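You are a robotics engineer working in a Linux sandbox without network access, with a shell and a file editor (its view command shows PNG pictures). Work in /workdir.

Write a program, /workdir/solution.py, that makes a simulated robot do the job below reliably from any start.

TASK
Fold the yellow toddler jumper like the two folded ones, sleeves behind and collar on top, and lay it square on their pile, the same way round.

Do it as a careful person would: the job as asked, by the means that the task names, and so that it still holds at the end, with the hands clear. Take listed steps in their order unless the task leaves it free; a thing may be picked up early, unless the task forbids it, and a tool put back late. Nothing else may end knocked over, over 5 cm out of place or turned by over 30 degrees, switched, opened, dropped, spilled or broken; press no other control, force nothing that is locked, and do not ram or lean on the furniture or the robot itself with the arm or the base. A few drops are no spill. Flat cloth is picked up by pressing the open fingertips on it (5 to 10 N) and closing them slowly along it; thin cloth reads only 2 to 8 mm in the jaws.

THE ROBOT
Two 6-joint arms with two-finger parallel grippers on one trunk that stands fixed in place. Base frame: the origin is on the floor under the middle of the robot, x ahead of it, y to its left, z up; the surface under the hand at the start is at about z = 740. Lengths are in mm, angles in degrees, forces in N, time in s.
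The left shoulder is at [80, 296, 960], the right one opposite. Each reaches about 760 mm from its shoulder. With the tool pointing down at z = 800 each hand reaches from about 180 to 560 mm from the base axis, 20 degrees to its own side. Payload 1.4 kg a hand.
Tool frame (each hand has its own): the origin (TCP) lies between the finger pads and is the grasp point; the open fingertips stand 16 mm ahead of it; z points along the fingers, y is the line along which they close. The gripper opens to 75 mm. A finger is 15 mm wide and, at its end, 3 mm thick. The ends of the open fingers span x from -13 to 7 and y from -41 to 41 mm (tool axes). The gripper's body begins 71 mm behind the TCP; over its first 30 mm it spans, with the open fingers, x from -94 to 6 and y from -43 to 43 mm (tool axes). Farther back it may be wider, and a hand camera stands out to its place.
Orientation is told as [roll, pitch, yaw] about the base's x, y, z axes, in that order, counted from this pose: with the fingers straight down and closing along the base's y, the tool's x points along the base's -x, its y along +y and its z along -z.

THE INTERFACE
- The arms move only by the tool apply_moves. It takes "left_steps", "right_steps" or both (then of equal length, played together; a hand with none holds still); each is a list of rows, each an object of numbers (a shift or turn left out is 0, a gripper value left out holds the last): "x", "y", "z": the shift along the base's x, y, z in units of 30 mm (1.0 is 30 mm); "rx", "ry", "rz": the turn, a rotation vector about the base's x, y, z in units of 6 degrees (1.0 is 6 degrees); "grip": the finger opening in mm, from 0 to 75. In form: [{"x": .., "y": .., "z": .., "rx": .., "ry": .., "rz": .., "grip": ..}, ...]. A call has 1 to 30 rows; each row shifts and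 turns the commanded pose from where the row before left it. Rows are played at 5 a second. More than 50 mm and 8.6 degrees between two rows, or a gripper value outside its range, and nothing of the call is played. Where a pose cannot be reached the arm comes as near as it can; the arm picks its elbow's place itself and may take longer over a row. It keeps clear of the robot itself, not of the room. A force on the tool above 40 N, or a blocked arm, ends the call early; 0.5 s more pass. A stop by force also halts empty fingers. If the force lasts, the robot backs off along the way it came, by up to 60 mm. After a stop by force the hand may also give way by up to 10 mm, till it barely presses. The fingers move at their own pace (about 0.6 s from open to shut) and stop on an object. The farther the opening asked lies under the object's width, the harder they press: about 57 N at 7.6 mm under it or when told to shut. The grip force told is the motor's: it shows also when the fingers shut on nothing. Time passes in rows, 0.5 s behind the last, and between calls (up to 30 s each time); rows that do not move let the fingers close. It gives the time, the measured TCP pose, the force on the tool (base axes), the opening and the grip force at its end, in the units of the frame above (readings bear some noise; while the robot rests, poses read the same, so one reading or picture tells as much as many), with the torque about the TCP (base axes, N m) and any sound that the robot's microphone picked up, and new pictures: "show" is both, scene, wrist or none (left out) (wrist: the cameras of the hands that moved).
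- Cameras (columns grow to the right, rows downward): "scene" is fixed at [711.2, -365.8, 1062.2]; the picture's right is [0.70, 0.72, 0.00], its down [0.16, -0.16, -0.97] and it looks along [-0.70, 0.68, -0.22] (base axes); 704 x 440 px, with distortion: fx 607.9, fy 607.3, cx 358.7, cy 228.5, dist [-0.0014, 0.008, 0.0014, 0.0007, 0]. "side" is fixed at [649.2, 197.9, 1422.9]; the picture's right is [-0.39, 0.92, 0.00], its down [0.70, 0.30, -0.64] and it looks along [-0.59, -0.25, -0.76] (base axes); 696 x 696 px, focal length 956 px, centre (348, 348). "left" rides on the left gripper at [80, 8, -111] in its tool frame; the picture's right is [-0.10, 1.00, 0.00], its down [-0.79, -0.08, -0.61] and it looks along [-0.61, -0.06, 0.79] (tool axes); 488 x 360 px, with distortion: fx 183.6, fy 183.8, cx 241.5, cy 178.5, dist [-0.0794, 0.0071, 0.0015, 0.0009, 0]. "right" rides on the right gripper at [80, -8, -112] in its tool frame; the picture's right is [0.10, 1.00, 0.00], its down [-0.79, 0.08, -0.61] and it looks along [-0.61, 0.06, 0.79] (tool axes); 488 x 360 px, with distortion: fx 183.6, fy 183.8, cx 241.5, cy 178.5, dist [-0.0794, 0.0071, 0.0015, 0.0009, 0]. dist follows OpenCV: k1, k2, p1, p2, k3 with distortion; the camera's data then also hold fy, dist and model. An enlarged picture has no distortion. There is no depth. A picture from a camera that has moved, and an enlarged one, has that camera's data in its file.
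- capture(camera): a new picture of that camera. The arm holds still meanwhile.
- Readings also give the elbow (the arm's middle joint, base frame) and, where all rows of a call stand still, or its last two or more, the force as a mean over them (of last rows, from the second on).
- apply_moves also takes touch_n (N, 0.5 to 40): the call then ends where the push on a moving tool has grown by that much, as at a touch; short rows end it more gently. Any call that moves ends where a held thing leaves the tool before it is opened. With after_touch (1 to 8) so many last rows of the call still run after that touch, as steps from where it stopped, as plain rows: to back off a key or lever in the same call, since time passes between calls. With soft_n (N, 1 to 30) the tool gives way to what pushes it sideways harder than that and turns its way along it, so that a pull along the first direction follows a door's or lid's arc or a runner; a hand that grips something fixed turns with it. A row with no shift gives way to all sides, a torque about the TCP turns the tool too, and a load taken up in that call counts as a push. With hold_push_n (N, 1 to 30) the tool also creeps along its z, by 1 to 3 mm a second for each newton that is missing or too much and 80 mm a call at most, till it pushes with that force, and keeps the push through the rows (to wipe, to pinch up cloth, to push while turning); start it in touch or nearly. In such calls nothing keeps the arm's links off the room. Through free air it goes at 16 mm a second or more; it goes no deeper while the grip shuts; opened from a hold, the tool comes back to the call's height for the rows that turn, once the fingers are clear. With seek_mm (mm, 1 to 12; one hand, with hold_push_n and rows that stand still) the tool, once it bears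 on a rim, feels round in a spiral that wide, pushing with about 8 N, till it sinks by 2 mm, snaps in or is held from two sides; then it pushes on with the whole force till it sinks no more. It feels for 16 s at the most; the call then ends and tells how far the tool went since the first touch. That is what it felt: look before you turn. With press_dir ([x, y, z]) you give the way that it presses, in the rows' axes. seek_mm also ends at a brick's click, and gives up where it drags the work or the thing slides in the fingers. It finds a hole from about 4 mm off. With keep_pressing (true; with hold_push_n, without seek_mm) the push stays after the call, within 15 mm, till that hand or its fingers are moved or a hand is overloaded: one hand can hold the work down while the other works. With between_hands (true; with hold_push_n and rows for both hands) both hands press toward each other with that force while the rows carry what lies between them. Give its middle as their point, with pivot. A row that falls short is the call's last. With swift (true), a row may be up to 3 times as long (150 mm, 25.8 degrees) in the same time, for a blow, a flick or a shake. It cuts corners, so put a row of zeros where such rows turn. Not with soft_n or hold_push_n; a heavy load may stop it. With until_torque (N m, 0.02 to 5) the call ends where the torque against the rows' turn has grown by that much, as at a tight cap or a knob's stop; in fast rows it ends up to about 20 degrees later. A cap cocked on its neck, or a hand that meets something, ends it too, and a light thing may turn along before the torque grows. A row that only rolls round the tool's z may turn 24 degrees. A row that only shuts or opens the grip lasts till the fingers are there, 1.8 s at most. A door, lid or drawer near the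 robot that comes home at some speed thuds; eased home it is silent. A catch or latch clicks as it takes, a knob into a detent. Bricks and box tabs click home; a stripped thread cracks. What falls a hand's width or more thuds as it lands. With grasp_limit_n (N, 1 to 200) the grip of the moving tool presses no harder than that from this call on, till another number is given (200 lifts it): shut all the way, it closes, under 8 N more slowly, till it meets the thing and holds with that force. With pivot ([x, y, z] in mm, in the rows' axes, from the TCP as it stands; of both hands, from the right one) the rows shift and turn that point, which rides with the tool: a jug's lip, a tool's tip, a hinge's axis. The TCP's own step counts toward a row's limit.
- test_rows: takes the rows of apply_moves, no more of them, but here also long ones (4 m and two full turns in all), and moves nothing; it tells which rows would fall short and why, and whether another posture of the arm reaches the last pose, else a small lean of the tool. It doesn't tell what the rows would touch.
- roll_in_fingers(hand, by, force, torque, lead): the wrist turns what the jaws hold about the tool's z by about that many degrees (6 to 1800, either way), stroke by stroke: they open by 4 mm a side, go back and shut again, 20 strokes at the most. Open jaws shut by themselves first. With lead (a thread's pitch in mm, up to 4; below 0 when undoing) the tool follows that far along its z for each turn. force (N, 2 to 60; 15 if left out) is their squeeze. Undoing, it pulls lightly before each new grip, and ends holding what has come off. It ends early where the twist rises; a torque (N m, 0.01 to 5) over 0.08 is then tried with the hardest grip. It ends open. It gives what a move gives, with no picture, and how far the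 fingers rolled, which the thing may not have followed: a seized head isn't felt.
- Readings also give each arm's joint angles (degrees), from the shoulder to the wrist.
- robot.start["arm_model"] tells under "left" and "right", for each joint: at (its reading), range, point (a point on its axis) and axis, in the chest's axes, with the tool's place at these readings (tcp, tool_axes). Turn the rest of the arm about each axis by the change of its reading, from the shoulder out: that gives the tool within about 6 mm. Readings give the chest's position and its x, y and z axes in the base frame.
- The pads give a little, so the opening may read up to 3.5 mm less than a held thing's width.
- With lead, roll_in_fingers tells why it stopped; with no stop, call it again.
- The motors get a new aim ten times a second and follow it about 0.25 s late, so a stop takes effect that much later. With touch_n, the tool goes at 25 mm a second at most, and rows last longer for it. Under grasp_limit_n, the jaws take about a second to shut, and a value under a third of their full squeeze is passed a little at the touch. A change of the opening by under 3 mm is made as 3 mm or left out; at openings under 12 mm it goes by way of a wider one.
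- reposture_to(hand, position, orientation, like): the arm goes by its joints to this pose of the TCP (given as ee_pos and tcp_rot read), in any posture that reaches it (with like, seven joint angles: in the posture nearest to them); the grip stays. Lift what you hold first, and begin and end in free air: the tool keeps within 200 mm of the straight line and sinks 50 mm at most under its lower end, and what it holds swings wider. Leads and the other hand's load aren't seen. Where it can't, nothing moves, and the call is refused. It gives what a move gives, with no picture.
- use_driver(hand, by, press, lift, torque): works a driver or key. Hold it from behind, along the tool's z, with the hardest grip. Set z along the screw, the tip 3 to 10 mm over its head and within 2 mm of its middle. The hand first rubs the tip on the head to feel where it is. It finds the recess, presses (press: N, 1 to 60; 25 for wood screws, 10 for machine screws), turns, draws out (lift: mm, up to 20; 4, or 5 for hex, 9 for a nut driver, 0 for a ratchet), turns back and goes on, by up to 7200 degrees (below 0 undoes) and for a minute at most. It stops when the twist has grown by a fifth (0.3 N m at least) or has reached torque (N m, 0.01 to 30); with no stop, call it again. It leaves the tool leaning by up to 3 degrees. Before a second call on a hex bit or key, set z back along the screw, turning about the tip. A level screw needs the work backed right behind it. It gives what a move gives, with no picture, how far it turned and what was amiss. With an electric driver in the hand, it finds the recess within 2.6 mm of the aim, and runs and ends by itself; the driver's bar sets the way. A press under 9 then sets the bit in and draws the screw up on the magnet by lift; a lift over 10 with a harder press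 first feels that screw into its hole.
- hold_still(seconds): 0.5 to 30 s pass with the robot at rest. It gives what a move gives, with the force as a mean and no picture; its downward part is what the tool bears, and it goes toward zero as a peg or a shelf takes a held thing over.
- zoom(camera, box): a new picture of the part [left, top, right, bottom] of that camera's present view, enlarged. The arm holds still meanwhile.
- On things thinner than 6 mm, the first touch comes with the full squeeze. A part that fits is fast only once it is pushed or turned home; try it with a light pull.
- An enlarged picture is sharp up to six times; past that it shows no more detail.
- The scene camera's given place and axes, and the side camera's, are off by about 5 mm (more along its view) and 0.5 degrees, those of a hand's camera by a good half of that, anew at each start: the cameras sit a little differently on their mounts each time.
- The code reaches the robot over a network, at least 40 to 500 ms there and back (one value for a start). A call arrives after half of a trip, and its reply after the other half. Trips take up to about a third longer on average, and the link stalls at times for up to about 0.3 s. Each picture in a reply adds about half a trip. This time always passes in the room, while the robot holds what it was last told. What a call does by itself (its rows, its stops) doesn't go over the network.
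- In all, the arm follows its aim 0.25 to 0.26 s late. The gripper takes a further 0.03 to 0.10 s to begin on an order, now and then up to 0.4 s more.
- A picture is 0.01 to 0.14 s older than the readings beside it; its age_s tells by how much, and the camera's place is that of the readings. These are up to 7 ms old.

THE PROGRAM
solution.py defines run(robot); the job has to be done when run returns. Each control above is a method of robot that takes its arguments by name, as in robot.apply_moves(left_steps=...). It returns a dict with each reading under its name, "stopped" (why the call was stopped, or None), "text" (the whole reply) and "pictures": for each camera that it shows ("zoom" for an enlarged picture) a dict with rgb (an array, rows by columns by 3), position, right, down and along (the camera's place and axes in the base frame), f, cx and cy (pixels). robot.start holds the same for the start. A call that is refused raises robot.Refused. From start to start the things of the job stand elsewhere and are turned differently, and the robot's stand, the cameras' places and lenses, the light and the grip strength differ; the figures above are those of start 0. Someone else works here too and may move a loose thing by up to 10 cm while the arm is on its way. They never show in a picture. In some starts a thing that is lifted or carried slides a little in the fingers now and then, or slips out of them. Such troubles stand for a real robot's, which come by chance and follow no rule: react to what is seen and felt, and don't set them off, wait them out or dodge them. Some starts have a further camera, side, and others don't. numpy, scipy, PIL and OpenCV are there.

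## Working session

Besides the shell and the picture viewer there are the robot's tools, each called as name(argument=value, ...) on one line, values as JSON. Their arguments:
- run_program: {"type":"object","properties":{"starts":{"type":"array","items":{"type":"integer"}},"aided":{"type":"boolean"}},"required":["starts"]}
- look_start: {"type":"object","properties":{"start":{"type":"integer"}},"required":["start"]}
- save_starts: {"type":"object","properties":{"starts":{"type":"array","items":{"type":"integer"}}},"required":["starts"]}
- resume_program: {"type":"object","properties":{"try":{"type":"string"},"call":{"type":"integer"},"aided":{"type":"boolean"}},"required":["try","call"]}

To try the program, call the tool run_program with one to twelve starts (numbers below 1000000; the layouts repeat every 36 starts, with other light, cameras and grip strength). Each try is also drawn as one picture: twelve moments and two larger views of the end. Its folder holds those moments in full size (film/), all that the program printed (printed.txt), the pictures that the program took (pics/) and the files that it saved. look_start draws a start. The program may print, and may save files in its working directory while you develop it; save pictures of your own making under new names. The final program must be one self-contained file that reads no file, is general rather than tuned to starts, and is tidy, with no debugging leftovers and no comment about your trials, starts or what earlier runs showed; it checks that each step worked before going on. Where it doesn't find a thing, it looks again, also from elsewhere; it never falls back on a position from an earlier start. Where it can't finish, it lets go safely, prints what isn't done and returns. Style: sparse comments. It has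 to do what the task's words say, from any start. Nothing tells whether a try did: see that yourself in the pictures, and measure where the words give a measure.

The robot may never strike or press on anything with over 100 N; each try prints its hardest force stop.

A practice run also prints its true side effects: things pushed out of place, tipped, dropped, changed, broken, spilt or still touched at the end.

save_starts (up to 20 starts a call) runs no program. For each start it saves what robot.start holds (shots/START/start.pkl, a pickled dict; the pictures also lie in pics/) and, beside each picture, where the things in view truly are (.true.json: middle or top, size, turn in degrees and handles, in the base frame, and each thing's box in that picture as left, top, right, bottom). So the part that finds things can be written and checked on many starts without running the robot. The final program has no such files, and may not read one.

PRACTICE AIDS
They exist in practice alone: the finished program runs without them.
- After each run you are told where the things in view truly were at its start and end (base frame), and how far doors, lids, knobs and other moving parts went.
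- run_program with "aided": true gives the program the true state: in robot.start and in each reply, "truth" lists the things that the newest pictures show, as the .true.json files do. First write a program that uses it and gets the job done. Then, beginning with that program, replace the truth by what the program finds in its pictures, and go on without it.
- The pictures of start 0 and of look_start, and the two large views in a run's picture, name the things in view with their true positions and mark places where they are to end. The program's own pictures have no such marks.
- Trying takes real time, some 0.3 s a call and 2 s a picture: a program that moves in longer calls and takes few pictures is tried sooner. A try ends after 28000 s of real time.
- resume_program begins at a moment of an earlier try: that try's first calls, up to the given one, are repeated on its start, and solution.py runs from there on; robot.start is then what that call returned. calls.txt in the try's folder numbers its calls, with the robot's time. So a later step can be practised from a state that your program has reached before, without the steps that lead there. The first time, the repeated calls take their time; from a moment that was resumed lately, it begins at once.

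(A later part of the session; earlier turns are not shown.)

```bash
cd /workdir/dev && cat job.py
```

```text
FOLD = 90                       # half the width of the folded jumper
WORK = Lie(246, -39, 12)        # where it is folded; turned so that the right wrist can take the finished fold
PILE_TOP = 51
STOP = None
FLIP = dict(half=122, far=465, end=45)
SIDES = dict(s=178, shift=-5, roll=20, top=52, last=2, limit=14, bite=27, opening=32)
PRE = dict(angle=25, top=(38, 143))
HALF = dict(w=70, over=38)
CARRY = dict(tilt=8, bite=35, opening=56, force=5, skew=31, held=-76, end=30, drop=14, w=52)


def top_edge(w):
    """How far below the collar's top the shoulder line runs at this distance from the middle."""
    return np.interp(w, OUTLINE[:13, 1], OUTLINE[:13, 0])


class Box:
    """The rectangle that fits a patch of the grid best; its frame starts in the middle of the near edge."""

    def __init__(self, mask):
        points, rim = GRID[mask], rim_of(mask)
        corners = cv2.boxPoints(cv2.minAreaRect(points.astype(np.float32)))
        dx, dy = corners[1] - corners[0]
        yaw = (np.degrees(np.arctan2(dy, dx)) + 45) % 90 - 45
        beyond = lambda p: np.max(abs(Lie(*p[:3]).own(rim)) - p[3:] / 2, axis=1)
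        first = np.r_[points.mean(0), yaw, 3.46 * Lie(0, 0, yaw).own(points).std(0)]
        p = least_squares(lambda p: softened(beyond(p), 3), first).x
        self.centre, self.length, self.width = Lie(*p[:3]), p[3] + CELL, p[4] + CELL
        self.frame = Lie(*self.centre.at(-self.length / 2, 0)[:2], p[2])
        self.sticks_out = beyond(p).max()

    def __str__(self):
        return 'middle %s yaw %.1f size %.0f x %.0f out %.0f' % (self.centre.origin.round(), self.centre.yaw, self.length, self.width, self.sticks_out)


def fit_body(mask, heading):
    """The jumper's frame from its shoulders and its hem, and how badly they fit."""
    rough, rim = Lie(0, 0, heading), rim_of(mask)
    top, hem = np.percentile(rough.own(GRID[mask])[:, 0], (0.1, 99.5))
    s, w = rough.own(rim).T

    def misses(p):
        own = Lie(*p[:3]).own(rim[(s < top + 32) | (s > hem - 25)])
        own[:, 0] -= (p[3] - 373) * (own[:, 0] > 200)
        return Lie(0, 0, 0).beyond(own)
    p = np.r_[rough.at(top + 2, w[s < top + 20].mean())[:2], heading, hem - top]
    for scale in (8, 3):
        p = least_squares(lambda p: softened(misses(p), scale), p, x_scale=(1, 1, 0.3, 1), max_nfev=25).x
    note('body', p.round(1), 'miss %.1f %.1f' % tuple(np.percentile(abs(misses(p)), (50, 80))))
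    return Lie(*p[:3]), max(np.median(abs(misses(p))), abs(p[3] - 365) / 8)


class Job(Rig):
    def park(self, hand):
        return {hand: (vec(330, SIDE[hand] * 285, 910), rpy(0, 0, -SIDE[hand] * 10))}

    def survey(self, height):
        """Maps the jumper from above; height is that of its edges over the table."""
        stations = [pair(Lie(0, 0, 0), *a) for a in ((330, 125, 205), (470, 200, 190), (530, 115, 170, -10, 25))]
        views = self.look(*stations[::1 if self.aim['left'][0][0] < 440 else -1])
        self.mask, self.height = top_view(views, 'jumper', height), height
        if self.mask.sum() * CELL ** 2 < 15000:
            views += self.look(*[pair(Lie(0, 0, 0), 430, 250, 260, 0, yaw) for yaw in (-40, 40)])
            self.mask = top_view(views, 'jumper', height)
        if self.mask.sum() * CELL ** 2 < 15000:
            raise Failed('the jumper is not to be seen')
        return views

    def edge(self, hand, s, span=7):
        """How far the jumper reaches out on this hand's side, about s below the collar's top."""
        own = self.lie.own(GRID[self.mask])
        return (SIDE[hand] * own[abs(own[:, 0] - s) < span, 1]).max(initial=0)

    def unmoved(self, poses, opening, lean):
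        """Goes to these poses over the jumper and tells whether its edges there still lie as mapped."""
        views = self.look({**{h: self.park(h)[h] for h in SIDE}, **poses}, grip=opening, lean=lean)
        points = edge_points(views, height=self.height) if views else np.zeros((0, 2))
        points = points[cKDTree([p[:2] for p, _ in poses.values()]).query(points)[0] < 160]
        if len(points): note('moved?', len(points), np.percentile(cKDTree(rim_of(self.mask)).query(points)[0], (50, 75, 90)).round(1))
        return len(points) > 5 and np.percentile(cKDTree(rim_of(self.mask)).query(points)[0], 75) < 30

    def take(self, spots, opening, force, lean):
        """Pinches the cloth at {hand: pose}, provided that it still lies as it was mapped."""
        spots = {h: (p, self.arms[h].leaned(p, R, lean)) for h, (p, R) in spots.items()}
        if not self.unmoved(raised(spots, 70), opening, lean):
            raise Stopped('the jumper has moved')
        for attempt in range(3):
            held = self.pinch(spots, opening, force + attempt, lean)
            note('pinch', attempt, [self.state[h + '_grip_width'] for h in spots])
            if held:
                return
            self.let_go(spots, opening, 20 * Z)
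        raise Stopped('the fingers closed on nothing')

    def set_down(self):
        """Lowers what the hands hold, opens them and lifts them clear."""
        holding = [h for h in SIDE if self.holds(h) and self.aim[h][0][2] > TABLE + 90]
        with suppress(Failed):
            if holding:
                self.move({h: (np.r_[self.aim[h][0][:2], TABLE + 90], self.aim[h][1]) for h in holding}, step=25)
        with suppress(Failed):
            self.play([(dict(self.aim), 36)] * 2)
        with suppress(Failed):
            self.move({h: (np.r_[p[:2], max(p[2], TABLE + 140)], R) for h, (p, R) in self.aim.items()})

    def attempt(self, step):
        """Runs a step that may be cut short; the next look tells how far it got."""
        try:
            step()
        except Stopped as stop:
            note('STOP', stop)
            print(f'{step.__name__} was cut short: {stop}')
            self.set_down()

    def find_jumper(self):
        """Finds the spread jumper, and the errors of arms and cameras from its outline."""
        for attempt in range(3):
            views = self.survey(2)
            line = Lie(0, np.clip(GRID[self.mask][:, 1].mean(), -50, 50), 0)
            views += self.look(*[pair(line, *a) for a in (
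                (365, 135, 160, -30, 0), (280, 200, 100, 10, -30), (400, 200, 100, -30, 45),
                (400, 170, 100, 0, 90), (540, 125, 150, -40, 90), (600, 120, 110, -40, 0))])
            middle = GRID[top_view(views, 'jumper', 2)].mean(0)
            lie = fit_lie(edge_points(views), Lie(*middle + (185, 0), 180))
            self.lie, miss = calibrate(views, lie, list(self.arms.values()))
            self.mask = top_view(views, 'jumper', 2)
            note('jumper', self.lie.numbers.round(1), 'miss %.1f' % miss, len(views), [np.degrees(a.errors[:6]).round(1) for a in self.arms.values()])
            if miss < 2.5:
                return views
        raise Failed('the jumper does not lie spread out')

    def refit(self):
        """Maps the jumper again, and follows it if it has shifted."""
        self.survey(4)
        lie, miss = fit_body(self.mask, self.lie.heading)
        if miss > 5:
            raise Failed('the jumper lies rumpled')
        if np.linalg.norm(lie.origin - self.lie.origin) > 12:
            self.lie = lie

    def sleeves_in(self):
        """Turns each outspread sleeve over, so that it lies along the side."""
        hands = [h for h in SIDE if self.edge(h, 240, 60) > 280]
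        angle, spot = PRE['angle'], vec(236, 355)
        across = vec(-np.sin(np.radians(angle)), np.cos(np.radians(angle)))
        r = (spot - PRE['top']) @ across - 14

        def at(place, height, tilt=0):
            return {h: pose for h, pose in pair(self.lie, *place, height, 0, angle, tilt).items() if h in hands}
        self.take(at(spot, 1), 34, 6, -Y)
        middle = spot - (r + 14) * across
        self.move(*[at(middle + r * c * across, 14 + r * s, min(a / 5, 20)) for a, c, s in arc(0.85)], step=30)
        self.move(at(middle - (r + 2) * across, 15, 20), grip=34)
        last = middle - (r + 12) * across
        self.move(at(last, 22, 20), at(last - (10, 0), 50, 20), at(last - (70, 0), 100), step=30)

    def turn_over(self):
        """Lifts the jumper by its shoulders and lays it down toward the robot, on its face."""
        w, far, end = (FLIP[k] for k in ('half', 'far', 'end'))
        s = top_edge(w) + 13
        self.take(pair(self.lie, s, w, 1, -38, 65), 36, 6, -Y)
        x, y = self.lie.at(s, 0)[:2]
        self.lie = WORK
        self.move(*[pair(Lie(0, y, 0), min(x + dx, 710), w, z, -40, 65) for dx, z in ((25, 80), (90, 190), (130, 300), (130, 390))],
                  step=35, lean=-Y)

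        def lead(*stations, **options):
            self.move(*[pair(WORK, s, w, *rest) for s, *rest in stations], lean=WORK.lean, **options)
        lead((far - 20, 395, -40, 65), (far, 385, -40, 65), step=35)
        lead((far, 360, -40, 65), (far - 40, 325, -40, 65), (far - 130, 270, -40, 65), (end + 160, 175, -40, 65),
             (end + 80, 85, -33, 75), step=25)
        lead((end + 20, 30, -25, 88), (end, 12, -25, 88), step=25)
        lead((end - 1, 13, -25, 88), grip=30)
        lead((end - 15, 13, -25, 88), (end - 32, 22, -25, 88), (end - 25, 80, -25, 88), step=15)

    def turn_in(self, hand, s, edge, last):
        """Gathers the edge at (s, edge) and turns it over to the place last."""
        g, lie, roll, opening = SIDE[hand], self.lie, SIDES['roll'], SIDES['opening']

        def pose(place, height, roll=0):
            return {hand: (lie.at(place[0], g * place[1], height), turn(Z, lie.yaw) @ turn(X, g * roll) @ rpy(0, 0, 0))}
        note('turn in', hand, np.r_[s, edge, last].round())
        held = vec(s, edge - SIDES['bite'])
        self.take(pose(held + (0, opening / 2), 1), opening, 6, lie.lean)
        middle, r = (held + last) / 2, (held - last) / 2
        rise = min(0.88 * np.linalg.norm(r), SIDES['top'] - 16)
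        way = [pose(middle + r * c, 16 + rise * np.sin(np.radians(a)), roll * a / 180) for a, c, _ in arc(0.85)]
        for part in ((way[:2], way[2:3], way[3:4], way[4:]) if WATCH and edge > 150 else (way,)):
            self.move(*part, step=18, lean=lie.lean)
        self.move(pose(last - (0, 2), 17, roll), grip=32, lean=lie.lean)
        self.move(pose(last - (0, 20), 20, roll), pose(last - (0, 40), 32, roll), pose(last - (0, 20), 90),
                  pose((last[0], 120), 170), step=40, lean=lie.lean)

    def widest(self, hand):
        return max((self.edge(hand, s), s) for s in range(30, 350, 10))

    def sides_in(self):
        """Turns the sides with the sleeves onto the back, or tucks in what still stands out."""
        for hand in SIDE:
            s = SIDES['s']
            edge = self.edge(hand, s)
            if edge > 150:
                self.turn_in(hand, s, edge, vec(s + SIDES['shift'], SIDES['last'] + 0.3 * (192 - edge)))
            else:
                edge, s = self.widest(hand)
                if edge > FOLD + SIDES['limit']:
                    self.turn_in(hand, s, edge, vec(s, 2 * FOLD + 3 - edge))

    def fold_in_half(self):
        """Lays the shoulders beyond the hem, so that the collar comes up on top."""
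        box, w = Box(self.mask), HALF['w']
        frame = box.frame
        own = frame.own(GRID[self.mask])
        first = 12 + np.mean([own[abs(own[:, 1] - g * w) < 8, 0].min() for g in SIDE.values()])
        hem = np.median([own[abs(own[:, 1] - v) < 4, 0].max() for v in range(-60, 61, 10)])
        note('strip', box, 'first %.0f hem %.0f' % (first, hem))
        r = (hem - 12 - top_edge(w) + HALF['over'] - first) / 2
        self.move(pair(frame, first + 40, 110, 120, -25, 70), grip=36)
        self.take(pair(frame, first, w, 1, -33, 88), 36, 7, frame.lean)
        self.move(*[pair(frame, first + r - r * c, w, 8 + a / 9 + r * s, -33 - a / 26, 88 - a / 22) for a, c, s in arc(0.88)],
                  step=25, lean=frame.lean)
        self.let_go(SIDE, 30, vec(0, 25, 70))

    def find_pile(self, views):
        """Measures the pile from above, beginning where these views show it."""
        for x, y in ((400, -400), (330, -600), (480, -550)):
            if top_view(views, 'pile', 45).sum() * CELL ** 2 > 6000:
                break
            views = self.look({'right': (vec(x, y, TABLE + 250), rpy(0, 0, -30))})
        for attempt in range(3):
            mask = top_view(views, 'pile', 40)
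            if not mask.any():
                break
            middle = GRID[mask].mean(0)
            views = self.look(*[{'right': (np.r_[middle + shift, TABLE + z], rpy(0, 0, yaw))}
                                for shift, z, yaw in (((-20, 20), 230, 0), ((-50, 50), 150, -30))])
            mask = top_view(views, 'pile', 40)
            if mask.any():
                box = Box(mask)
                note('pile', box)
                if max(abs(box.length - 175), abs(box.width - 175)) < 25 and np.linalg.norm(box.centre.origin - middle) < 60:
                    return box
        raise Failed('the pile is not to be seen')

    def lay_on_pile(self):
        """Clamps the fold along the fingers' long edges, carries the jumper hanging and draws it onto the pile."""
        V, arm, packet = CARRY, self.arms['right'], Box(self.mask)
        note('packet', packet)
        tilt, bite, skew, wide = V['tilt'], V['bite'], V['skew'], V['opening']

        def at(frame, s, height, tilt, opening=0, skew=skew):
            R = turn(Z, frame.yaw) @ turn(Y, -tilt) @ turn(X, skew) @ rpy(0, 0, -90)
            return {'right': (frame.at(s, V['w'], height) - opening / 2 * R[:, 1], R)}

        def press(height, share, opening):
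            return {'right': arm.pressing(*at(f, bite, height, tilt, opening)['right'], -share * V['force'] * Z)}, opening
        f, g = packet.frame, self.pile.centre
        self.move({**self.park('left'), **at(f, bite, 120, tilt + 15, wide)}, grip=wide, lean=f.lean)
        if not self.unmoved(at(f, bite, 60, tilt, wide), wide, f.lean):
            raise Stopped('the jumper has moved')
        self.play([press(z, k, wide) for z, k in ((42, 0), (32, 0), (23, 0.1), (16, 0.3), (13, 0.6), (12, 1), (12, 1))])
        with suppress(Dropped):
            self.play([press(12, 1, w) for w in (*np.linspace(wide, 13, 8)[1:], 0, 0, 0)], show=True)
        note('clamp', self.state['right_grip_width'], self.aim['right'][0].round())
        if not self.holds('right'):
            raise Stopped('the fingers closed on nothing')
        self.move(at(f, bite + 5, 45, 20), at(f, bite + 40, 120, 35), at(f, bite + 50, 235, 40, 0, 28), step=25, lean=f.lean)
        self.move(at(g, 120, 228, 40, 0, 28), step=30, lean=g.lean, show=True)
        self.move(at(g, 114, 196, 40, 0, 28), at(g, 68, 178, 40, 0, 28), at(g, 20, 148, 40, 0, 29), step=15, lean=g.lean)
        held, end, low = V['held'], V['end'], PILE_TOP + V['drop']
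        self.move(at(g, -28, 108, 35), at(g, held + 12, 76, end), at(g, held, low, end), step=15, lean=g.lean, show=True)
        self.play([(at(g, held, low + w * np.sin(np.radians(end)), end, w), w) for w in (18, 30, 45, 60)])
        self.move(at(g, held, 140, end, 60), step=15, lean=g.lean)

    def check_pile(self):
        middle = self.pile.centre.origin
        views = self.look(*[{'right': (np.r_[middle + shift, TABLE + z], rpy(0, 0, yaw))}
                            for shift, z, yaw in (((-10, 20), 250, 0), ((90, 20), 200, -20))], grip=75)
        box = Box(top_view(views, 'jumper', 68))
        note('on pile', box, 'off', (box.centre.origin - middle).round())

    def do(self):
        first_views = self.find_jumper()
        for _ in range(3):
            self.attempt(self.sleeves_in)
            self.refit()
            if all(self.edge(h, 240, 60) <= 280 for h in SIDE):
                break
        else:
            raise Failed('the sleeves could not be turned in')
        for _ in range(3):
            self.attempt(self.turn_over)
            if self.lie is WORK:
                break
            self.refit()
        else:
            raise Failed('the shoulders could not be picked up')
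        self.survey(5)
        self.lie, miss = fit_body(self.mask, WORK.heading)
        widths = lambda: note('widths', [[int(self.edge(h, s)) for s in (40, 100, 160, 200, 260, 310, 345)] for h in SIDE])
        widths()
        for _ in range(2):
            self.attempt(self.sides_in)
            self.survey(8)
            widths()
            if all(self.widest(h)[0] <= FOLD + SIDES['limit'] for h in SIDE):
                break
        if STOP == 'sides':
            return
        for _ in range(3):
            self.attempt(self.fold_in_half)
            self.survey(18)
            if Box(self.mask).length < 260:
                break
        else:
            raise Failed('it could not be folded in half')
        self.move(self.park('left'))
        self.pile = self.find_pile(first_views)
        self.attempt(self.lay_on_pile)
        self.check_pile()


def arc(flat):
    """Stations of a half circle that is flattened to this share at its top: (degrees, along, up)."""
    for a in (25, 55, 90, 125, 155, 180):
        k = 1 - (1 - flat) * np.sin(np.radians(a))
        yield a, k * np.cos(np.radians(a)), k * np.sin(np.radians(a))
```

```bash
cd /workdir/dev && cat devwrap.py vary.py fake.py t29.py
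```

```text
import pickle, time, sys, traceback
SHOT_TAGS = ('lay_on_pile',)
WATCH = True
class Proxy:
    """Development only: records every call."""
    def __init__(s, robot):
        s.r, s.start, s.log, s.Refused = robot, robot.start, [], getattr(robot, 'Refused', Exception)
        s.f = open('log.txt', 'w'); s.t0 = time.time(); s.rig = None; s.notes = []
    def say(s, *a):
        print(*a, file=s.f, flush=True)
    def where(s):
        f, names = sys._getframe(), []
        while f:
            if isinstance(f.f_locals.get('self'), Rig) and f.f_code.co_name[0] != '<': names.append(f.f_code.co_name)
            f = f.f_back
        return [n for n in names[::-1] if n not in ('do', 'play', 'move', 'attempt', 'lead', 'refit')] or ['do']
    def __getattr__(s, name):
        def call(**kw):
            path = s.where(); tag = '/'.join(path)
            if hasattr(s.r, 'fake'): s.r.path = path
            res = getattr(s.r, name)(**kw)
            s.log.append((tag, dict(res, job=dict(errors={h: a.errors.copy() for h, a in s.rig.arms.items()}, white=dict(s.rig.white), aim=dict(s.rig.aim), sent=dict(s.rig.sent))), {h: a.errors.copy() for h, a in s.rig.arms.items()}))
            s.say('#%d' % len(s.log), tag, name, 't=%s' % res.get('clock'), 'real %.0f' % (time.time() - s.t0), res.get('stopped') or '')
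            if tag.endswith(('check_pile/look', 'survey/look')):
                for t in res.get('truth') or []:
                    if t['name'].startswith('yellow'): s.say('TRUTH', {k: t.get(k) for k in ('centre', 'corners', 'top_z', 'neck', 'lies_open')})
            if name == 'apply_moves':
                for h in SIDE:
                    if h + '_steps' in kw:
                        R = rpy(*res[h + '_tcp_rot']); p = np.array(res[h + '_ee_pos']) + R @ TIP
                        s.say('   ', h[0], len(kw[h + '_steps']), 'tip', p.round(1), res[h + '_tcp_rot'], 'err', (p - s.rig.sent[h][0]).round(1), 'F', res[h + '_ft_force'], 'w', res[h + '_grip_width'], res[h + '_grasp_force'])
                for l in res['text'].split('\n'):
                    if not l.startswith(('clock', 'left_', 'right_', 'chest', 'left joints', 'right joints', 'stopped', 'stops so far')): s.say('    |', l[:300])
                rows = kw.get('left_steps') or kw.get('right_steps')
                if path[-1] in SHOT_TAGS and 'grip' not in rows[0] and len(rows) > 3:
                    for cam in ('scene', 'side'):
                        try: s.capture(camera=cam)
                        except s.Refused: pass
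                if WATCH and path[-1] == 'turn_in' and not hasattr(s.r, 'fake'):
                    h = 'left' if 'left_steps' in kw else 'right'; o = 'left' if h == 'right' else 'right'
                    pic = [r for t, r, e in s.log if o in r.get('pictures', {})][-1]['pictures'][o]
                    d = s.rig.lie.at(200, SIDE[h] * 85, 20) - pic['position']; z = d @ pic['along']
                    u, v = pic['cx'] + pic['f'] * (d @ pic['right']) / z, pic['cy'] + pic['f'] * (d @ pic['down']) / z
                    u, v = np.clip(u, 110, 377), np.clip(v, 85, 274)
                    try: s.zoom(camera=o, box=[int(u - 110), int(v - 85), int(u + 110), int(v + 85)])
                    except s.Refused as e: s.say('refused', e)
            return res
        return call
    def save(s):
        pickle.dump((s.start, s.log), open('log.pkl', 'wb'))

def note(*a):
    PROXY.say('NOTE', *a)

SCENES = [[711, -366, 1062], [642, -620, 1166], [608, -524, 1111], [142, -741, 1112], [494, -621, 1182], [115, -643, 1067], [-109, -534, 1092], [719, -826, 1125], [384, -579, 1184], [41, -667, 1175], [154, -673, 1063], [551, -481, 1088], [687, -478, 1086], [463, -688, 1037], [-75, -1009, 1226], [298, -719, 1091], [764, 475, 1090], [732, 392, 1181], [-43, -678, 1039], [801, -473, 1170], [-16, -846, 1263], [794, 468, 1098], [762, 362, 1145], [410, -720, 1056], [204, -632, 1103], [35, -686, 1169], [202, -637, 1162], [-261, 385, 1167], [740, -450, 1052], [713, -528, 1061], [710, -488, 1026], [-132, -865, 1094], [337, -627, 1102], [248, -1030, 1124], [130, -706, 1064], [-43, -619, 1129]]
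RESUME = []
def run(robot):
    global PROXY
    PROXY = robot = Proxy(robot)
    saved = [d for d in RESUME if abs(d['clock'] - robot.start['clock']) < 0.05]
    if saved:
        d = saved[0]
        robot.start = dict(robot.start, arm_model=d['model'], **{'chest position': d['chest']})
        job = robot.rig = Job(robot)
        for h in SIDE:
            job.arms[h].errors = np.array(d['errors'][h]); job.white[h] = np.array(d['white'][h], np.float32)
            job.aim[h], job.sent[h] = tuple(map(np.array, d['aim'][h])), tuple(map(np.array, d['sent'][h]))
        work = lambda: experiment(job, d)
    else:
        job = robot.rig = Job(robot)
        x = np.array(robot.start['pictures']['scene']['position'])
        vary(int(np.argmin(np.linalg.norm(np.array(SCENES) - x, axis=1))))
        work = job.do
    try:
        work()
    except Exception as e:
        tb = traceback.extract_tb(e.__traceback__)
        note('FAILED', repr(e)[:150], [(t.name, t.lineno) for t in tb[1:]])
        print('FAILED', len(robot.log), repr(e)[:90], [t.name for t in tb[2:]])
    finally:
        robot.save()

def noted(d, word):
    import re
    line = [n for n in d['notes'] if n.startswith('NOTE ' + word)][-1]
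    v = [float(x) for x in re.findall(r'-?\d+\.?\d*', line)]
    box = Box.__new__(Box); box.middle, box.yaw, box.length, box.width = vec(*v[:2]), *v[2:5]
    box.frame = Lie(*Lie(*v[:3]).at(-box.length / 2, 0)[:2], box.yaw)
    return box

def vary(start):
    if start is None: return
    k = start % 12
    SIDES.update(((dict(), dict(bite=19, opening=26, last=-5), dict(roll=5))[k % 3]))
    CARRY.update((dict(), dict(bite=27, opening=50), dict(end=45, drop=10, held=-80), dict(skew=33, force=4, tilt=15))[k % 4])
    note('variant', SIDES, CARRY)
import sys, pickle, os, json, glob, numpy as np, cv2
os.chdir('/tmp')
src=open(os.environ.get('SRC','/workdir/solution.py')).read()
PILES={2:(352,-454),4:(352,-554),7:(352,-454),12:(402,-454),30:(302,-554),33:(352,-554)}
class Fake:
    fake=True
    class Refused(Exception): pass
    def __init__(s,i,g):
        s.g=g; st=s.start=pickle.load(open(f'/workdir/shots/{i}/start.pkl','rb')); s.path=['']
        s.pile=PILES.get(i)
        for f in glob.glob(f'/workdir/shots/{i}/pics/*.true.json'):
            for t in json.load(open(f))['things']:
                if 'neck' in t: neck=t['neck']
                elif t['name'].startswith('folded') and t['centre'][2]>770: s.pile=t['centre'][:2]
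        s.lie=g['Lie'](neck[0]+5,neck[1],180); s.half=g['OUTLINE']; s.z=742
        s.arms={h:g['Arm'](st['arm_model'][h],np.array(st['chest position'])) for h in g['SIDE']}
        s.p={h:np.array(st[h+'_ee_pos'],float) for h in s.arms}; s.R={h:g['rpy'](*st[h+'_tcp_rot']) for h in s.arms}; s.w={h:75 for h in s.arms}
        s.mount={}
        for h in s.arms:
            pic=st['pictures'][h]; s.mount[h]=(s.R[h].T@(pic['position']-s.p[h]),s.R[h].T@np.c_[pic['right'],pic['down'],pic['along']])
        s.t=0; s.n=0
    def render(s,h):
        pic=dict(s.start['pictures'][h]); c=s.p[h]+s.R[h]@s.mount[h][0]; A=s.R[h]@s.mount[h][1]
        pic.update(position=c,right=A[:,0],down=A[:,1],along=A[:,2])
        K=np.array([[pic['f'],0,pic['cx']],[0,pic['fy'],pic['cy']],[0,0,1]])
        if not hasattr(s,'rays'+h):
            uv=np.stack(np.meshgrid(np.arange(488.),np.arange(360.)),-1).reshape(-1,1,2)
            u=cv2.undistortPointsIter(uv,K,pic['dist'],None,None,(3,30,1e-6))[:,0]; setattr(s,'rays'+h,np.c_[u,np.ones(len(u))].reshape(360,488,3))
        d=getattr(s,'rays'+h)@A.T; img=np.full((360,488,3),130,np.uint8)
        def paint(poly,z,col):
            m=np.zeros((2000,1000),np.uint8); cv2.fillPoly(m,[np.round(poly+(0,1000)).astype(np.int32)],1)
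            P=c+d*((z-c[2])/np.minimum(d[...,2:],-1e-3))
            img[cv2.remap(m,P[...,0].astype(np.float32),(P[...,1]+1000).astype(np.float32),cv2.INTER_NEAREST)>0]=col
        paint(np.array(s.pile)+np.array([(-92,-92),(92,-92),(92,92),(-92,92)]),785,(115,86,88))
        own=np.vstack([s.half,s.half[::-1]*(1,-1)]); paint(s.lie.origin+own@s.lie.axes,s.z,(91,73,35))
        pic['rgb']=img; return pic
    def apply_moves(s,show=None,**k):
        g=s.g; out=dict(s.start,stopped=None,text='',pictures={}); s.n+=1
        n=max(len(k.get(h+'_steps') or []) for h in s.arms); track={}
        for h in s.arms:
            rows=k.get(h+'_steps') or []
            assert len(rows)<=30
            track[h]=[] if rows else [s.shape(h)]*n
            for r in rows:
                dp=np.array([r.get(a,0) for a in 'xyz'])*30; dr=np.array([r.get(a,0) for a in ('rx','ry','rz')])*6
                assert np.linalg.norm(dp)<=50 and np.linalg.norm(dr)<=8.6
                s.p[h]=s.p[h]+dp; s.R[h]=g['expm'](np.radians(dr))@s.R[h]
                q=s.arms[h].inverse(s.p[h]+s.R[h]@g['TIP'],s.R[h])
                if q is None or (q<s.arms[h].limits[:,0]).any() or (q>s.arms[h].limits[:,1]).any(): print('  unreachable',s.path,h,s.p[h].round())
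                cam=s.p[h]+s.R[h]@s.mount[h][0]
                if cam[2]<775+min(0,(s.p[h]+s.R[h]@g['TIP'])[2]-742) or (cam[2]<865 and cam[0]<200 and abs(cam[1])<400): print('  camera low',s.path,h,cam.round())
                track[h].append(s.shape(h))
                if 'grip' in r:
                    if s.w[h]==0 and r['grip']>0 and s.p[h][2]<850: s.released(h)
                    s.w[h]=r['grip']
            q=s.arms[h].inverse(s.p[h]+s.R[h]@g['TIP'],s.R[h])
            out[h+'_ee_pos']=s.p[h]+(0,0,max(0,740-min((s.p[h]+s.R[h]@(g['TIP']+(0,e*s.w[h]/2,0)))[2] for e in (-1,1)))); out[h+'_tcp_rot']=g['Rotation'].from_matrix(s.R[h]@np.diag([-1.,1,-1])).as_euler('xyz',degrees=True).round(3).tolist()
            if q is not None: out[h+'_joint angles']=np.insert(np.degrees(q),2,0)
            out[h+'_grip_width']=max(s.w[h],4)
            if show and rows: out['pictures'][h]=s.render(h)
        gap=min(np.min(np.linalg.norm(a[:,None,:3]-b[None,:,:3],axis=2)-a[:,None,3]-b[None,:,3]) for a,b in zip(track['left'],track['right']))
        if gap<75: print('  hands close %.0f'%gap,s.path,s.p['left'].round(),s.p['right'].round())
        s.t+=0.2*max(len(k.get(h+'_steps') or []) for h in s.arms)+0.8; out['clock']=round(s.t,1)
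        s.last=out; return out
    def shape(s,h):
        g=s.g; p,R=s.p[h],s.R[h]
        own=[(0,0,0,12),(-15,0,-35,25)]+[(x,y,-86,17) for x in (-78,-45,-10) for y in (-28,0,28)]+[(0,0,-125,35),(0,0,-165,38),(80,0,-111,24),(40,0,-125,12)]
        out=[np.r_[p+R@np.array(o[:3]),o[3]] for o in own]
        q=s.arms[h].inverse(p+R@g['TIP'],R)
        if q is not None:
            pts=s.arms[h].forward(q)[2]; w=p+R@g['TIP']+R@s.arms[h].wrist
            for a,b in ((pts[1],pts[2]),(pts[2],pts[3]),(pts[3],w)): out+=[np.r_[a+(b-a)*t,38] for t in np.linspace(0,1,7)]
        return np.array(out)
    def released(s,h):
        g=s.g; O=g['OUTLINE']; p=s.p[h]+s.R[h]@g['TIP']; rect=lambda a:np.array([(0,0),(0,92),(a,92),(a,0)],float)
        if 'turn_over' in s.path and h=='right':
            s.lie=g['WORK']; s.half=np.vstack([O[:6],[(80,170),(178,200),(330,150),(330,134)],O[20:]])
        if 'sleeves_in' in s.path and h=='right': s.half=np.vstack([O[:5],[(35,135),(190,198),(200,160),(248,152)],O[19:]])
        if 'turn_in' in s.path and h=='right': s.half=np.vstack([O[:4],[(25,92),(360,92),(360,0)]]); s.z=750
        if 'fold_in_half' in s.path and h=='right': s.lie=g['Lie'](*s.lie.at(200,0)[:2],s.lie.heading); s.half=rect(190); s.z=758
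        if ('lay_on_pile' in s.path or 'carry' in s.path): s.lie=g['Lie'](s.pile[0]-90,s.pile[1],0); s.z=808
    def capture(s,**k): return dict(s.last,pictures={})
    def test_rows(s,**k): return dict(text='')
for i in map(int,sys.argv[1:]):
    g={}; exec(src,g); f=Fake(i,g); print('start',i); g['run'](f); print('  time',round(f.t),'calls',f.n)
    if os.environ.get('V'): os.system('grep NOTE log.txt')
import sys,pickle
from sheet import load
from multiprocessing import Pool
exec(open('core_arm.py').read()+open('core_eye.py').read()+open('core_rig.py').read())
def comp(arm,q):
    tip,R,points,axes=arm.forward(q); J=np.cross(axes,tip-R@TIP-points).T
    return np.vstack([-np.linalg.solve(J[:,:3],J[:,3:]),np.eye(3)])
def one(s):
    st,log=load(f'{sys.argv[1]}_start{s}')
    arms={h:Arm(st['arm_model'][h],np.array(st['chest position'])) for h in SIDE}; white={}
    V=[(i,h,View(r,h,arms[h],white),np.radians(r[h+'_joint angles'])[Arm.JOINTS]) for i,(t,r,e) in enumerate(log[:9],1) for h in SIDE if h in r['pictures'] and i not in (3,4)]
    rays=[v.edge_rays('jumper') for i,h,v,q in V]; C=[comp(arms[h],q) for i,h,v,q in V]
    truth=[t for t in st['truth'] if t['name'].startswith('yellow')][0]; out=[]
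    L0=vec(truth['neck'][0]+3,truth['neck'][1],180)
    r=np.radians
    for name,size in (('const',np.r_[ERROR_SIZES,[0]*6]),('const+shift',np.r_[ERROR_SIZES,8,8,5,0,0,0]),('comp+shift',np.r_[r([.3,.3,.3,.3,.3,.3]),ERROR_SIZES[6:],8,8,5,r([3,3,3])]),('all',np.r_[ERROR_SIZES,8,8,5,r([3,3,3])])):
        def pts(p):
            E=dict(zip(SIDE,p[3:].reshape(2,-1)*size)); P=[]
            for (i,h,v,q),ry,c in zip(V,rays,C):
                e=E[h]; P.append(v.on_plane(ry,4-e[14],e[:12]+CAMERA_SAG+np.r_[c@e[15:],np.zeros(6)])+e[12:14])
            return np.vstack(P)
        cost=lambda p,sc:np.r_[0.5*softened(Lie(*p[:3]).beyond(pts(p)),sc),p[3:]]
        p=np.r_[L0,np.zeros(36)]
        for sc in (25,10,4,2): p=least_squares(cost,p,args=(sc,),max_nfev=15).x
        E=p[3:].reshape(2,-1)*size
        out.append('%s %-12s %s cost %.0f miss %.2f %s'%(s,name,(p[:3]-L0).round(1),(cost(p,2)**2).sum(),np.median(abs(Lie(*p[:3]).beyond(pts(p)))),[np.r_[np.degrees(e[:6]),e[12:15],np.degrees(e[15:])].round(1).tolist() for e in E]))
    return '\n'.join(out)
if __name__=='__main__':
    with Pool(2) as P: print('\n'.join(P.map(one,sys.argv[2].split(','))))
```

```bash
cd /workdir/dev && cat tv.py look.py t25.py t19.py crop.py; cat x5.py; ls ../runs | tail -30
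```

```text
"""tv.py RUN starts tag[:index] halfwidth scale [height] -> calibrated ortho mosaics of runs of consecutive look calls"""
import sys,pickle,glob
from sheet import tile,label,load,bright,fit
exec(open('core_arm.py').read()+open('core_eye.py').read())
def groups(run):
    st,log=load(run); out=[]; prev=None
    for i,(t,r,e) in enumerate(log,1):
        if t.endswith('look') and r.get('pictures'):
            if prev!=(t,i-1): out.append((t,i,[]))
            out[-1][2].append((r,e)); prev=(t,i)
    return st,out
def ortho(st,items,height,half,scale,xr=(170,690),yc=None,overlay=True):
    arms={h:Arm(st['arm_model'][h],np.array(st['chest position'])) for h in SIDE}; white={}; views=[]
    acc=np.zeros(GRID.shape[:2]+(3,)); best=np.zeros(GRID.shape[:2])
    for r,e in items:
        for h in SIDE:
            if h in r['pictures']:
                arms[h].errors=e[h]; v=View(r,h,arms[h],white); views.append((v,r['pictures'][h]['rgb']/white[h]*190))
    m=top_view([v for v,_ in views],'jumper',height)
    P=GRID[m] if m.any() else GRID.reshape(-1,2)
    yc=(P[:,1].min()+P[:,1].max())/2 if yc is None else yc
    if xr is None: c=(P[:,0].min()+P[:,0].max())/2; xr=(c-half,c+half)
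    xs=np.arange(xr[1],xr[0],-scale); ys=np.arange(yc+half,yc-half,-scale)
    G=globals()['GRID']; globals()['GRID']=np.stack(np.meshgrid(xs,ys,indexing='ij'),-1)
    acc=np.zeros(GRID.shape[:2]+(3,)); best=np.zeros(GRID.shape[:2])
    for v,rgb in views:
        seen,steep=v.sample(np.dstack([rgb,v.known|ndimage.binary_closing(v.known,iterations=4)]),TABLE+height); w=(seen[...,3]>0.99)*steep
        k=w>best; acc[k]=seen[...,:3][k]; best=np.maximum(best,w)
    globals()['GRID']=G
    a=np.clip(acc,0,255).astype(np.uint8)
    for x in range(100,900,100):
        i=int((xr[1]-x)/scale); cv2.line(a,(0,i),(12,i),(0,90,255),1); cv2.putText(a,str(x),(14,i+4),0,0.4,(0,90,255),1)
    for y in range(-900,900,100):
        j=int((yc+half-y)/scale); cv2.line(a,(j,0),(j,12),(0,90,255),1); cv2.putText(a,str(y),(j+2,22),0,0.4,(0,90,255),1)
    if overlay:
        for x,y in rim_of(m)[::3]: cv2.circle(a,(int((yc+half-y)/scale),int((xr[1]-x)/scale)),0,(255,0,0),-1)
    return a
if __name__=='__main__':
    n,starts,tags=sys.argv[1],sys.argv[2].split(','),sys.argv[3].split(',')
    half,scale=float(sys.argv[4]),float(sys.argv[5]); height=float(sys.argv[6]) if len(sys.argv)>6 else 5
    ims=[]
    for s in starts:
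        st,gs=groups(f'{n}_start{s}')
        for tag in tags:
            tag,_,k=tag.partition(':'); sel=[g for g in gs if tag in g[0]]
            if k: sel=sel[int(k):][:1]
            for t,i,items in sel:
                small=any(w in t for w in('packet','pile'))
                ims.append(label(ortho(st,items,68 if 'check_pile' in t else 18 if 'packet' in t else height,half,scale,None if small or len(sys.argv)>7 else (170,690)),f'{s} #{i} {t.split("/")[0]}'))
    tile(ims,1990)
import sys
from sheet import *
def get(run,tag,cams):
    return [(i,cam,r['pictures'][cam]) for i,(t,r,c) in enumerate(load(run)[1],1) if t==tag for cam in cams if cam in r.get('pictures',{})]
if __name__=='__main__':
    n,starts,tags,cams,H=sys.argv[1],sys.argv[2].split(','),sys.argv[3].split(','),sys.argv[4].split(','),int(sys.argv[5])
    ims=[]
    for s in starts:
        log=load(f'{n}_start{s}')[1]
        for i,(t,r,c) in enumerate(log,1):
            if t in tags:
                for cam in cams:
                    if cam in r.get('pictures',{}):
                        a=bright(r['pictures'][cam]['rgb'],150)
                        if cam in('left','right'): a=a[::-1,::-1]
                        ims.append(label(fit(a,H),f'{s} #{i} {t} {cam[:2]}'))
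    tile(ims,int(sys.argv[6]) if len(sys.argv)>6 else 1960)
from sheet import load
exec(open('core_arm.py').read()+open('core_eye.py').read()+open('core_rig.py').read())
st,log=load('026_start17'); arm=Arm(st['arm_model']['right'],np.array(st['chest position']))
def pose(f,s,z,tilt,skew,w=52): return f.at(s,w,z),turn(Z,f.yaw)@turn(Y,-tilt)@turn(X,skew)@rpy(0,0,-90)
def mint(f,s,z,skew):
    for t in range(-20,80):
        if arm.reaches(*pose(f,s,z,t,skew)): return t
def q(*a):
    v=arm.inverse(*pose(*a)); return None if v is None else np.degrees(v).round().astype(int).tolist()
for skew in (38,):
    print('skew',skew)
    for yaw,y in ((6,-20),(12,-10),(12,10),(17,20)):
        f=Lie(435,y,yaw); print(' packet',yaw,y,[mint(f,s,z,skew) for s,z in ((35,10),(35,60),(75,120),(85,235))],q(f,35,10,8,skew),q(f,85,235,30,skew))
    for x,y in ((302,-454),(302,-604),(352,-504),(352,-554),(402,-454),(402,-554),(402,-604)):
        g=Lie(x,y,0); print(' pile',x,y,[mint(g,s,z,skew) for s,z in ((120,228),(114,196),(68,178),(20,148),(-28,108),(-76,65),(-76,140))],q(g,114,196,45,skew),q(g,114,196,55,skew),q(g,-76,65,35,skew))
import sys
from sheet import load
exec(open('core_arm.py').read()+open('core_eye.py').read()+open('core_rig.py').read())
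n=sys.argv[1]
for s in sys.argv[2].split(','):
    st,log=load(f'{n}_start{s}')
    arms={h:Arm(st['arm_model'][h],np.array(st['chest position'])) for h in SIDE}
    out=[];k=0;prev=None
    for i,(t,r,e) in enumerate(log,1):
        k=k+1 if t==prev else 0; prev=t
        if t.endswith('pinch') and k==1:
            o=[]
            for h in SIDE:
                arms[h].errors=e[h]
                R=rpy(*r[h+'_tcp_rot']); read=(np.array(r[h+'_ee_pos'])+R@TIP,R)
                p,R=between(arms[h].asked(*read),read,2)
                if p[2]<775:
                    low=min((R@vec(x,0,0))[2] for x in (-6,8))
                    o.append('%s %.0f(%.0f,%.0fN,w%.1f)'%(h[0],p[2]+low-740,np.degrees(np.arcsin(R[2,1])),r[h+'_ft_force'][2],log[i+1][1][h+'_grip_width']))
            out.append(t[:6]+' '+' '.join(o))
    print(s,' | '.join(out))
"""crop.py RUN H i:cam:l,t,r,b ..."""
import sys
from sheet import *
st,log=load(sys.argv[1]); ims=[]
for a in sys.argv[3:]:
    i,cam,box=a.split(':'); box=[int(v) for v in box.split(',')]
    a=bright(log[int(i)-1][1]['pictures'][cam]['rgb'],150)[box[1]:box[3],box[0]:box[2]]
    if cam in('right','left'): a=a[::-1,::-1]
    ims.append(label(fit(a,int(sys.argv[2])),f'#{i}'))
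tile(ims,1990)

def _do(self):
    r = self.robot
    for a in ((330, 125, 205), (470, 200, 190), (530, 115, 170, -10, 25), (365, 135, 160, -30, 0)):
        self.look(pair(Lie(0, 0, 0), *a))
        if a[0] in (530, 365):
            for h in SIDE: r.capture(camera=h)
            r.hold_still(seconds=2)
            for h in SIDE: r.capture(camera=h)
            self.play([(dict(self.aim), 0)], show=True)
            self.play([(raised(self.aim, 3), 0), (dict(self.aim), 0)], show=True)
    self.look(pair(Lie(0, 0, 0), 530, 115, 170, -10, 25))
    self.move(pair(Lie(0, 0, 0), 365, 135, 160, -30, 0), step=12, show=True)
    self.look(pair(Lie(0, 0, 0), 330, 125, 205))
    self.find_jumper()
    self.move({**self.park('left'), **self.park('right')})
    f, arm = Lie(self.lie.origin[0] - 150, -20, 12), self.arms['right']
    for skew in (24, 28, 32, 36, 40, 44):
        R = turn(Z, f.yaw) @ turn(X, skew) @ rpy(0, 0, -90)
        heel = R @ (vec(-100, 0, -46) - TIP)
        low = min(heel[2], (R @ vec(-5, 0, 0))[2])
        at = lambda z: (f.at(0, 52, z - low), R)
        self.move({'right': at(30)}, grip=20, lean=f.lean)
        self.play([({'right': arm.pressing(*at(z), -k * 5 * Z)}, 20) for z, k in ((15, 0), (8, 0), (3, 0), (2, 0.3), (2, 0.6), (2, 1), (2, 1), (2, 1))])
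        p, R1 = self.pose('right')
        R1 = turn(Z, -f.yaw) @ R1
        note('probe', skew, 'true skew %.1f' % np.degrees(np.arcsin(-R1[2, 0] * -1)), 'tip z %.1f' % (p[2] - TABLE), 'heel z %.1f' % ((p + R1 @ (vec(-100, 0, -46) - TIP))[2] - TABLE), self.state['right_ft_force'], self.state['right_wrist_torque'])
        self.move({'right': at(30)}, lean=f.lean)
Job.do = _do
018_start16
018_start17
018_start18
018_start19
018_start20
018_start21
018_start22
018_start23
019_start21
020_start22
021_start21
022_start21
023_start21
024_start22
025_start12
025_start13
025_start14
025_start15
025_start16
025_start17
025_start18
025_start19
025_start20
025_start21
025_start22
025_start23
026_start12
026_start14
026_start17
026_start23
```

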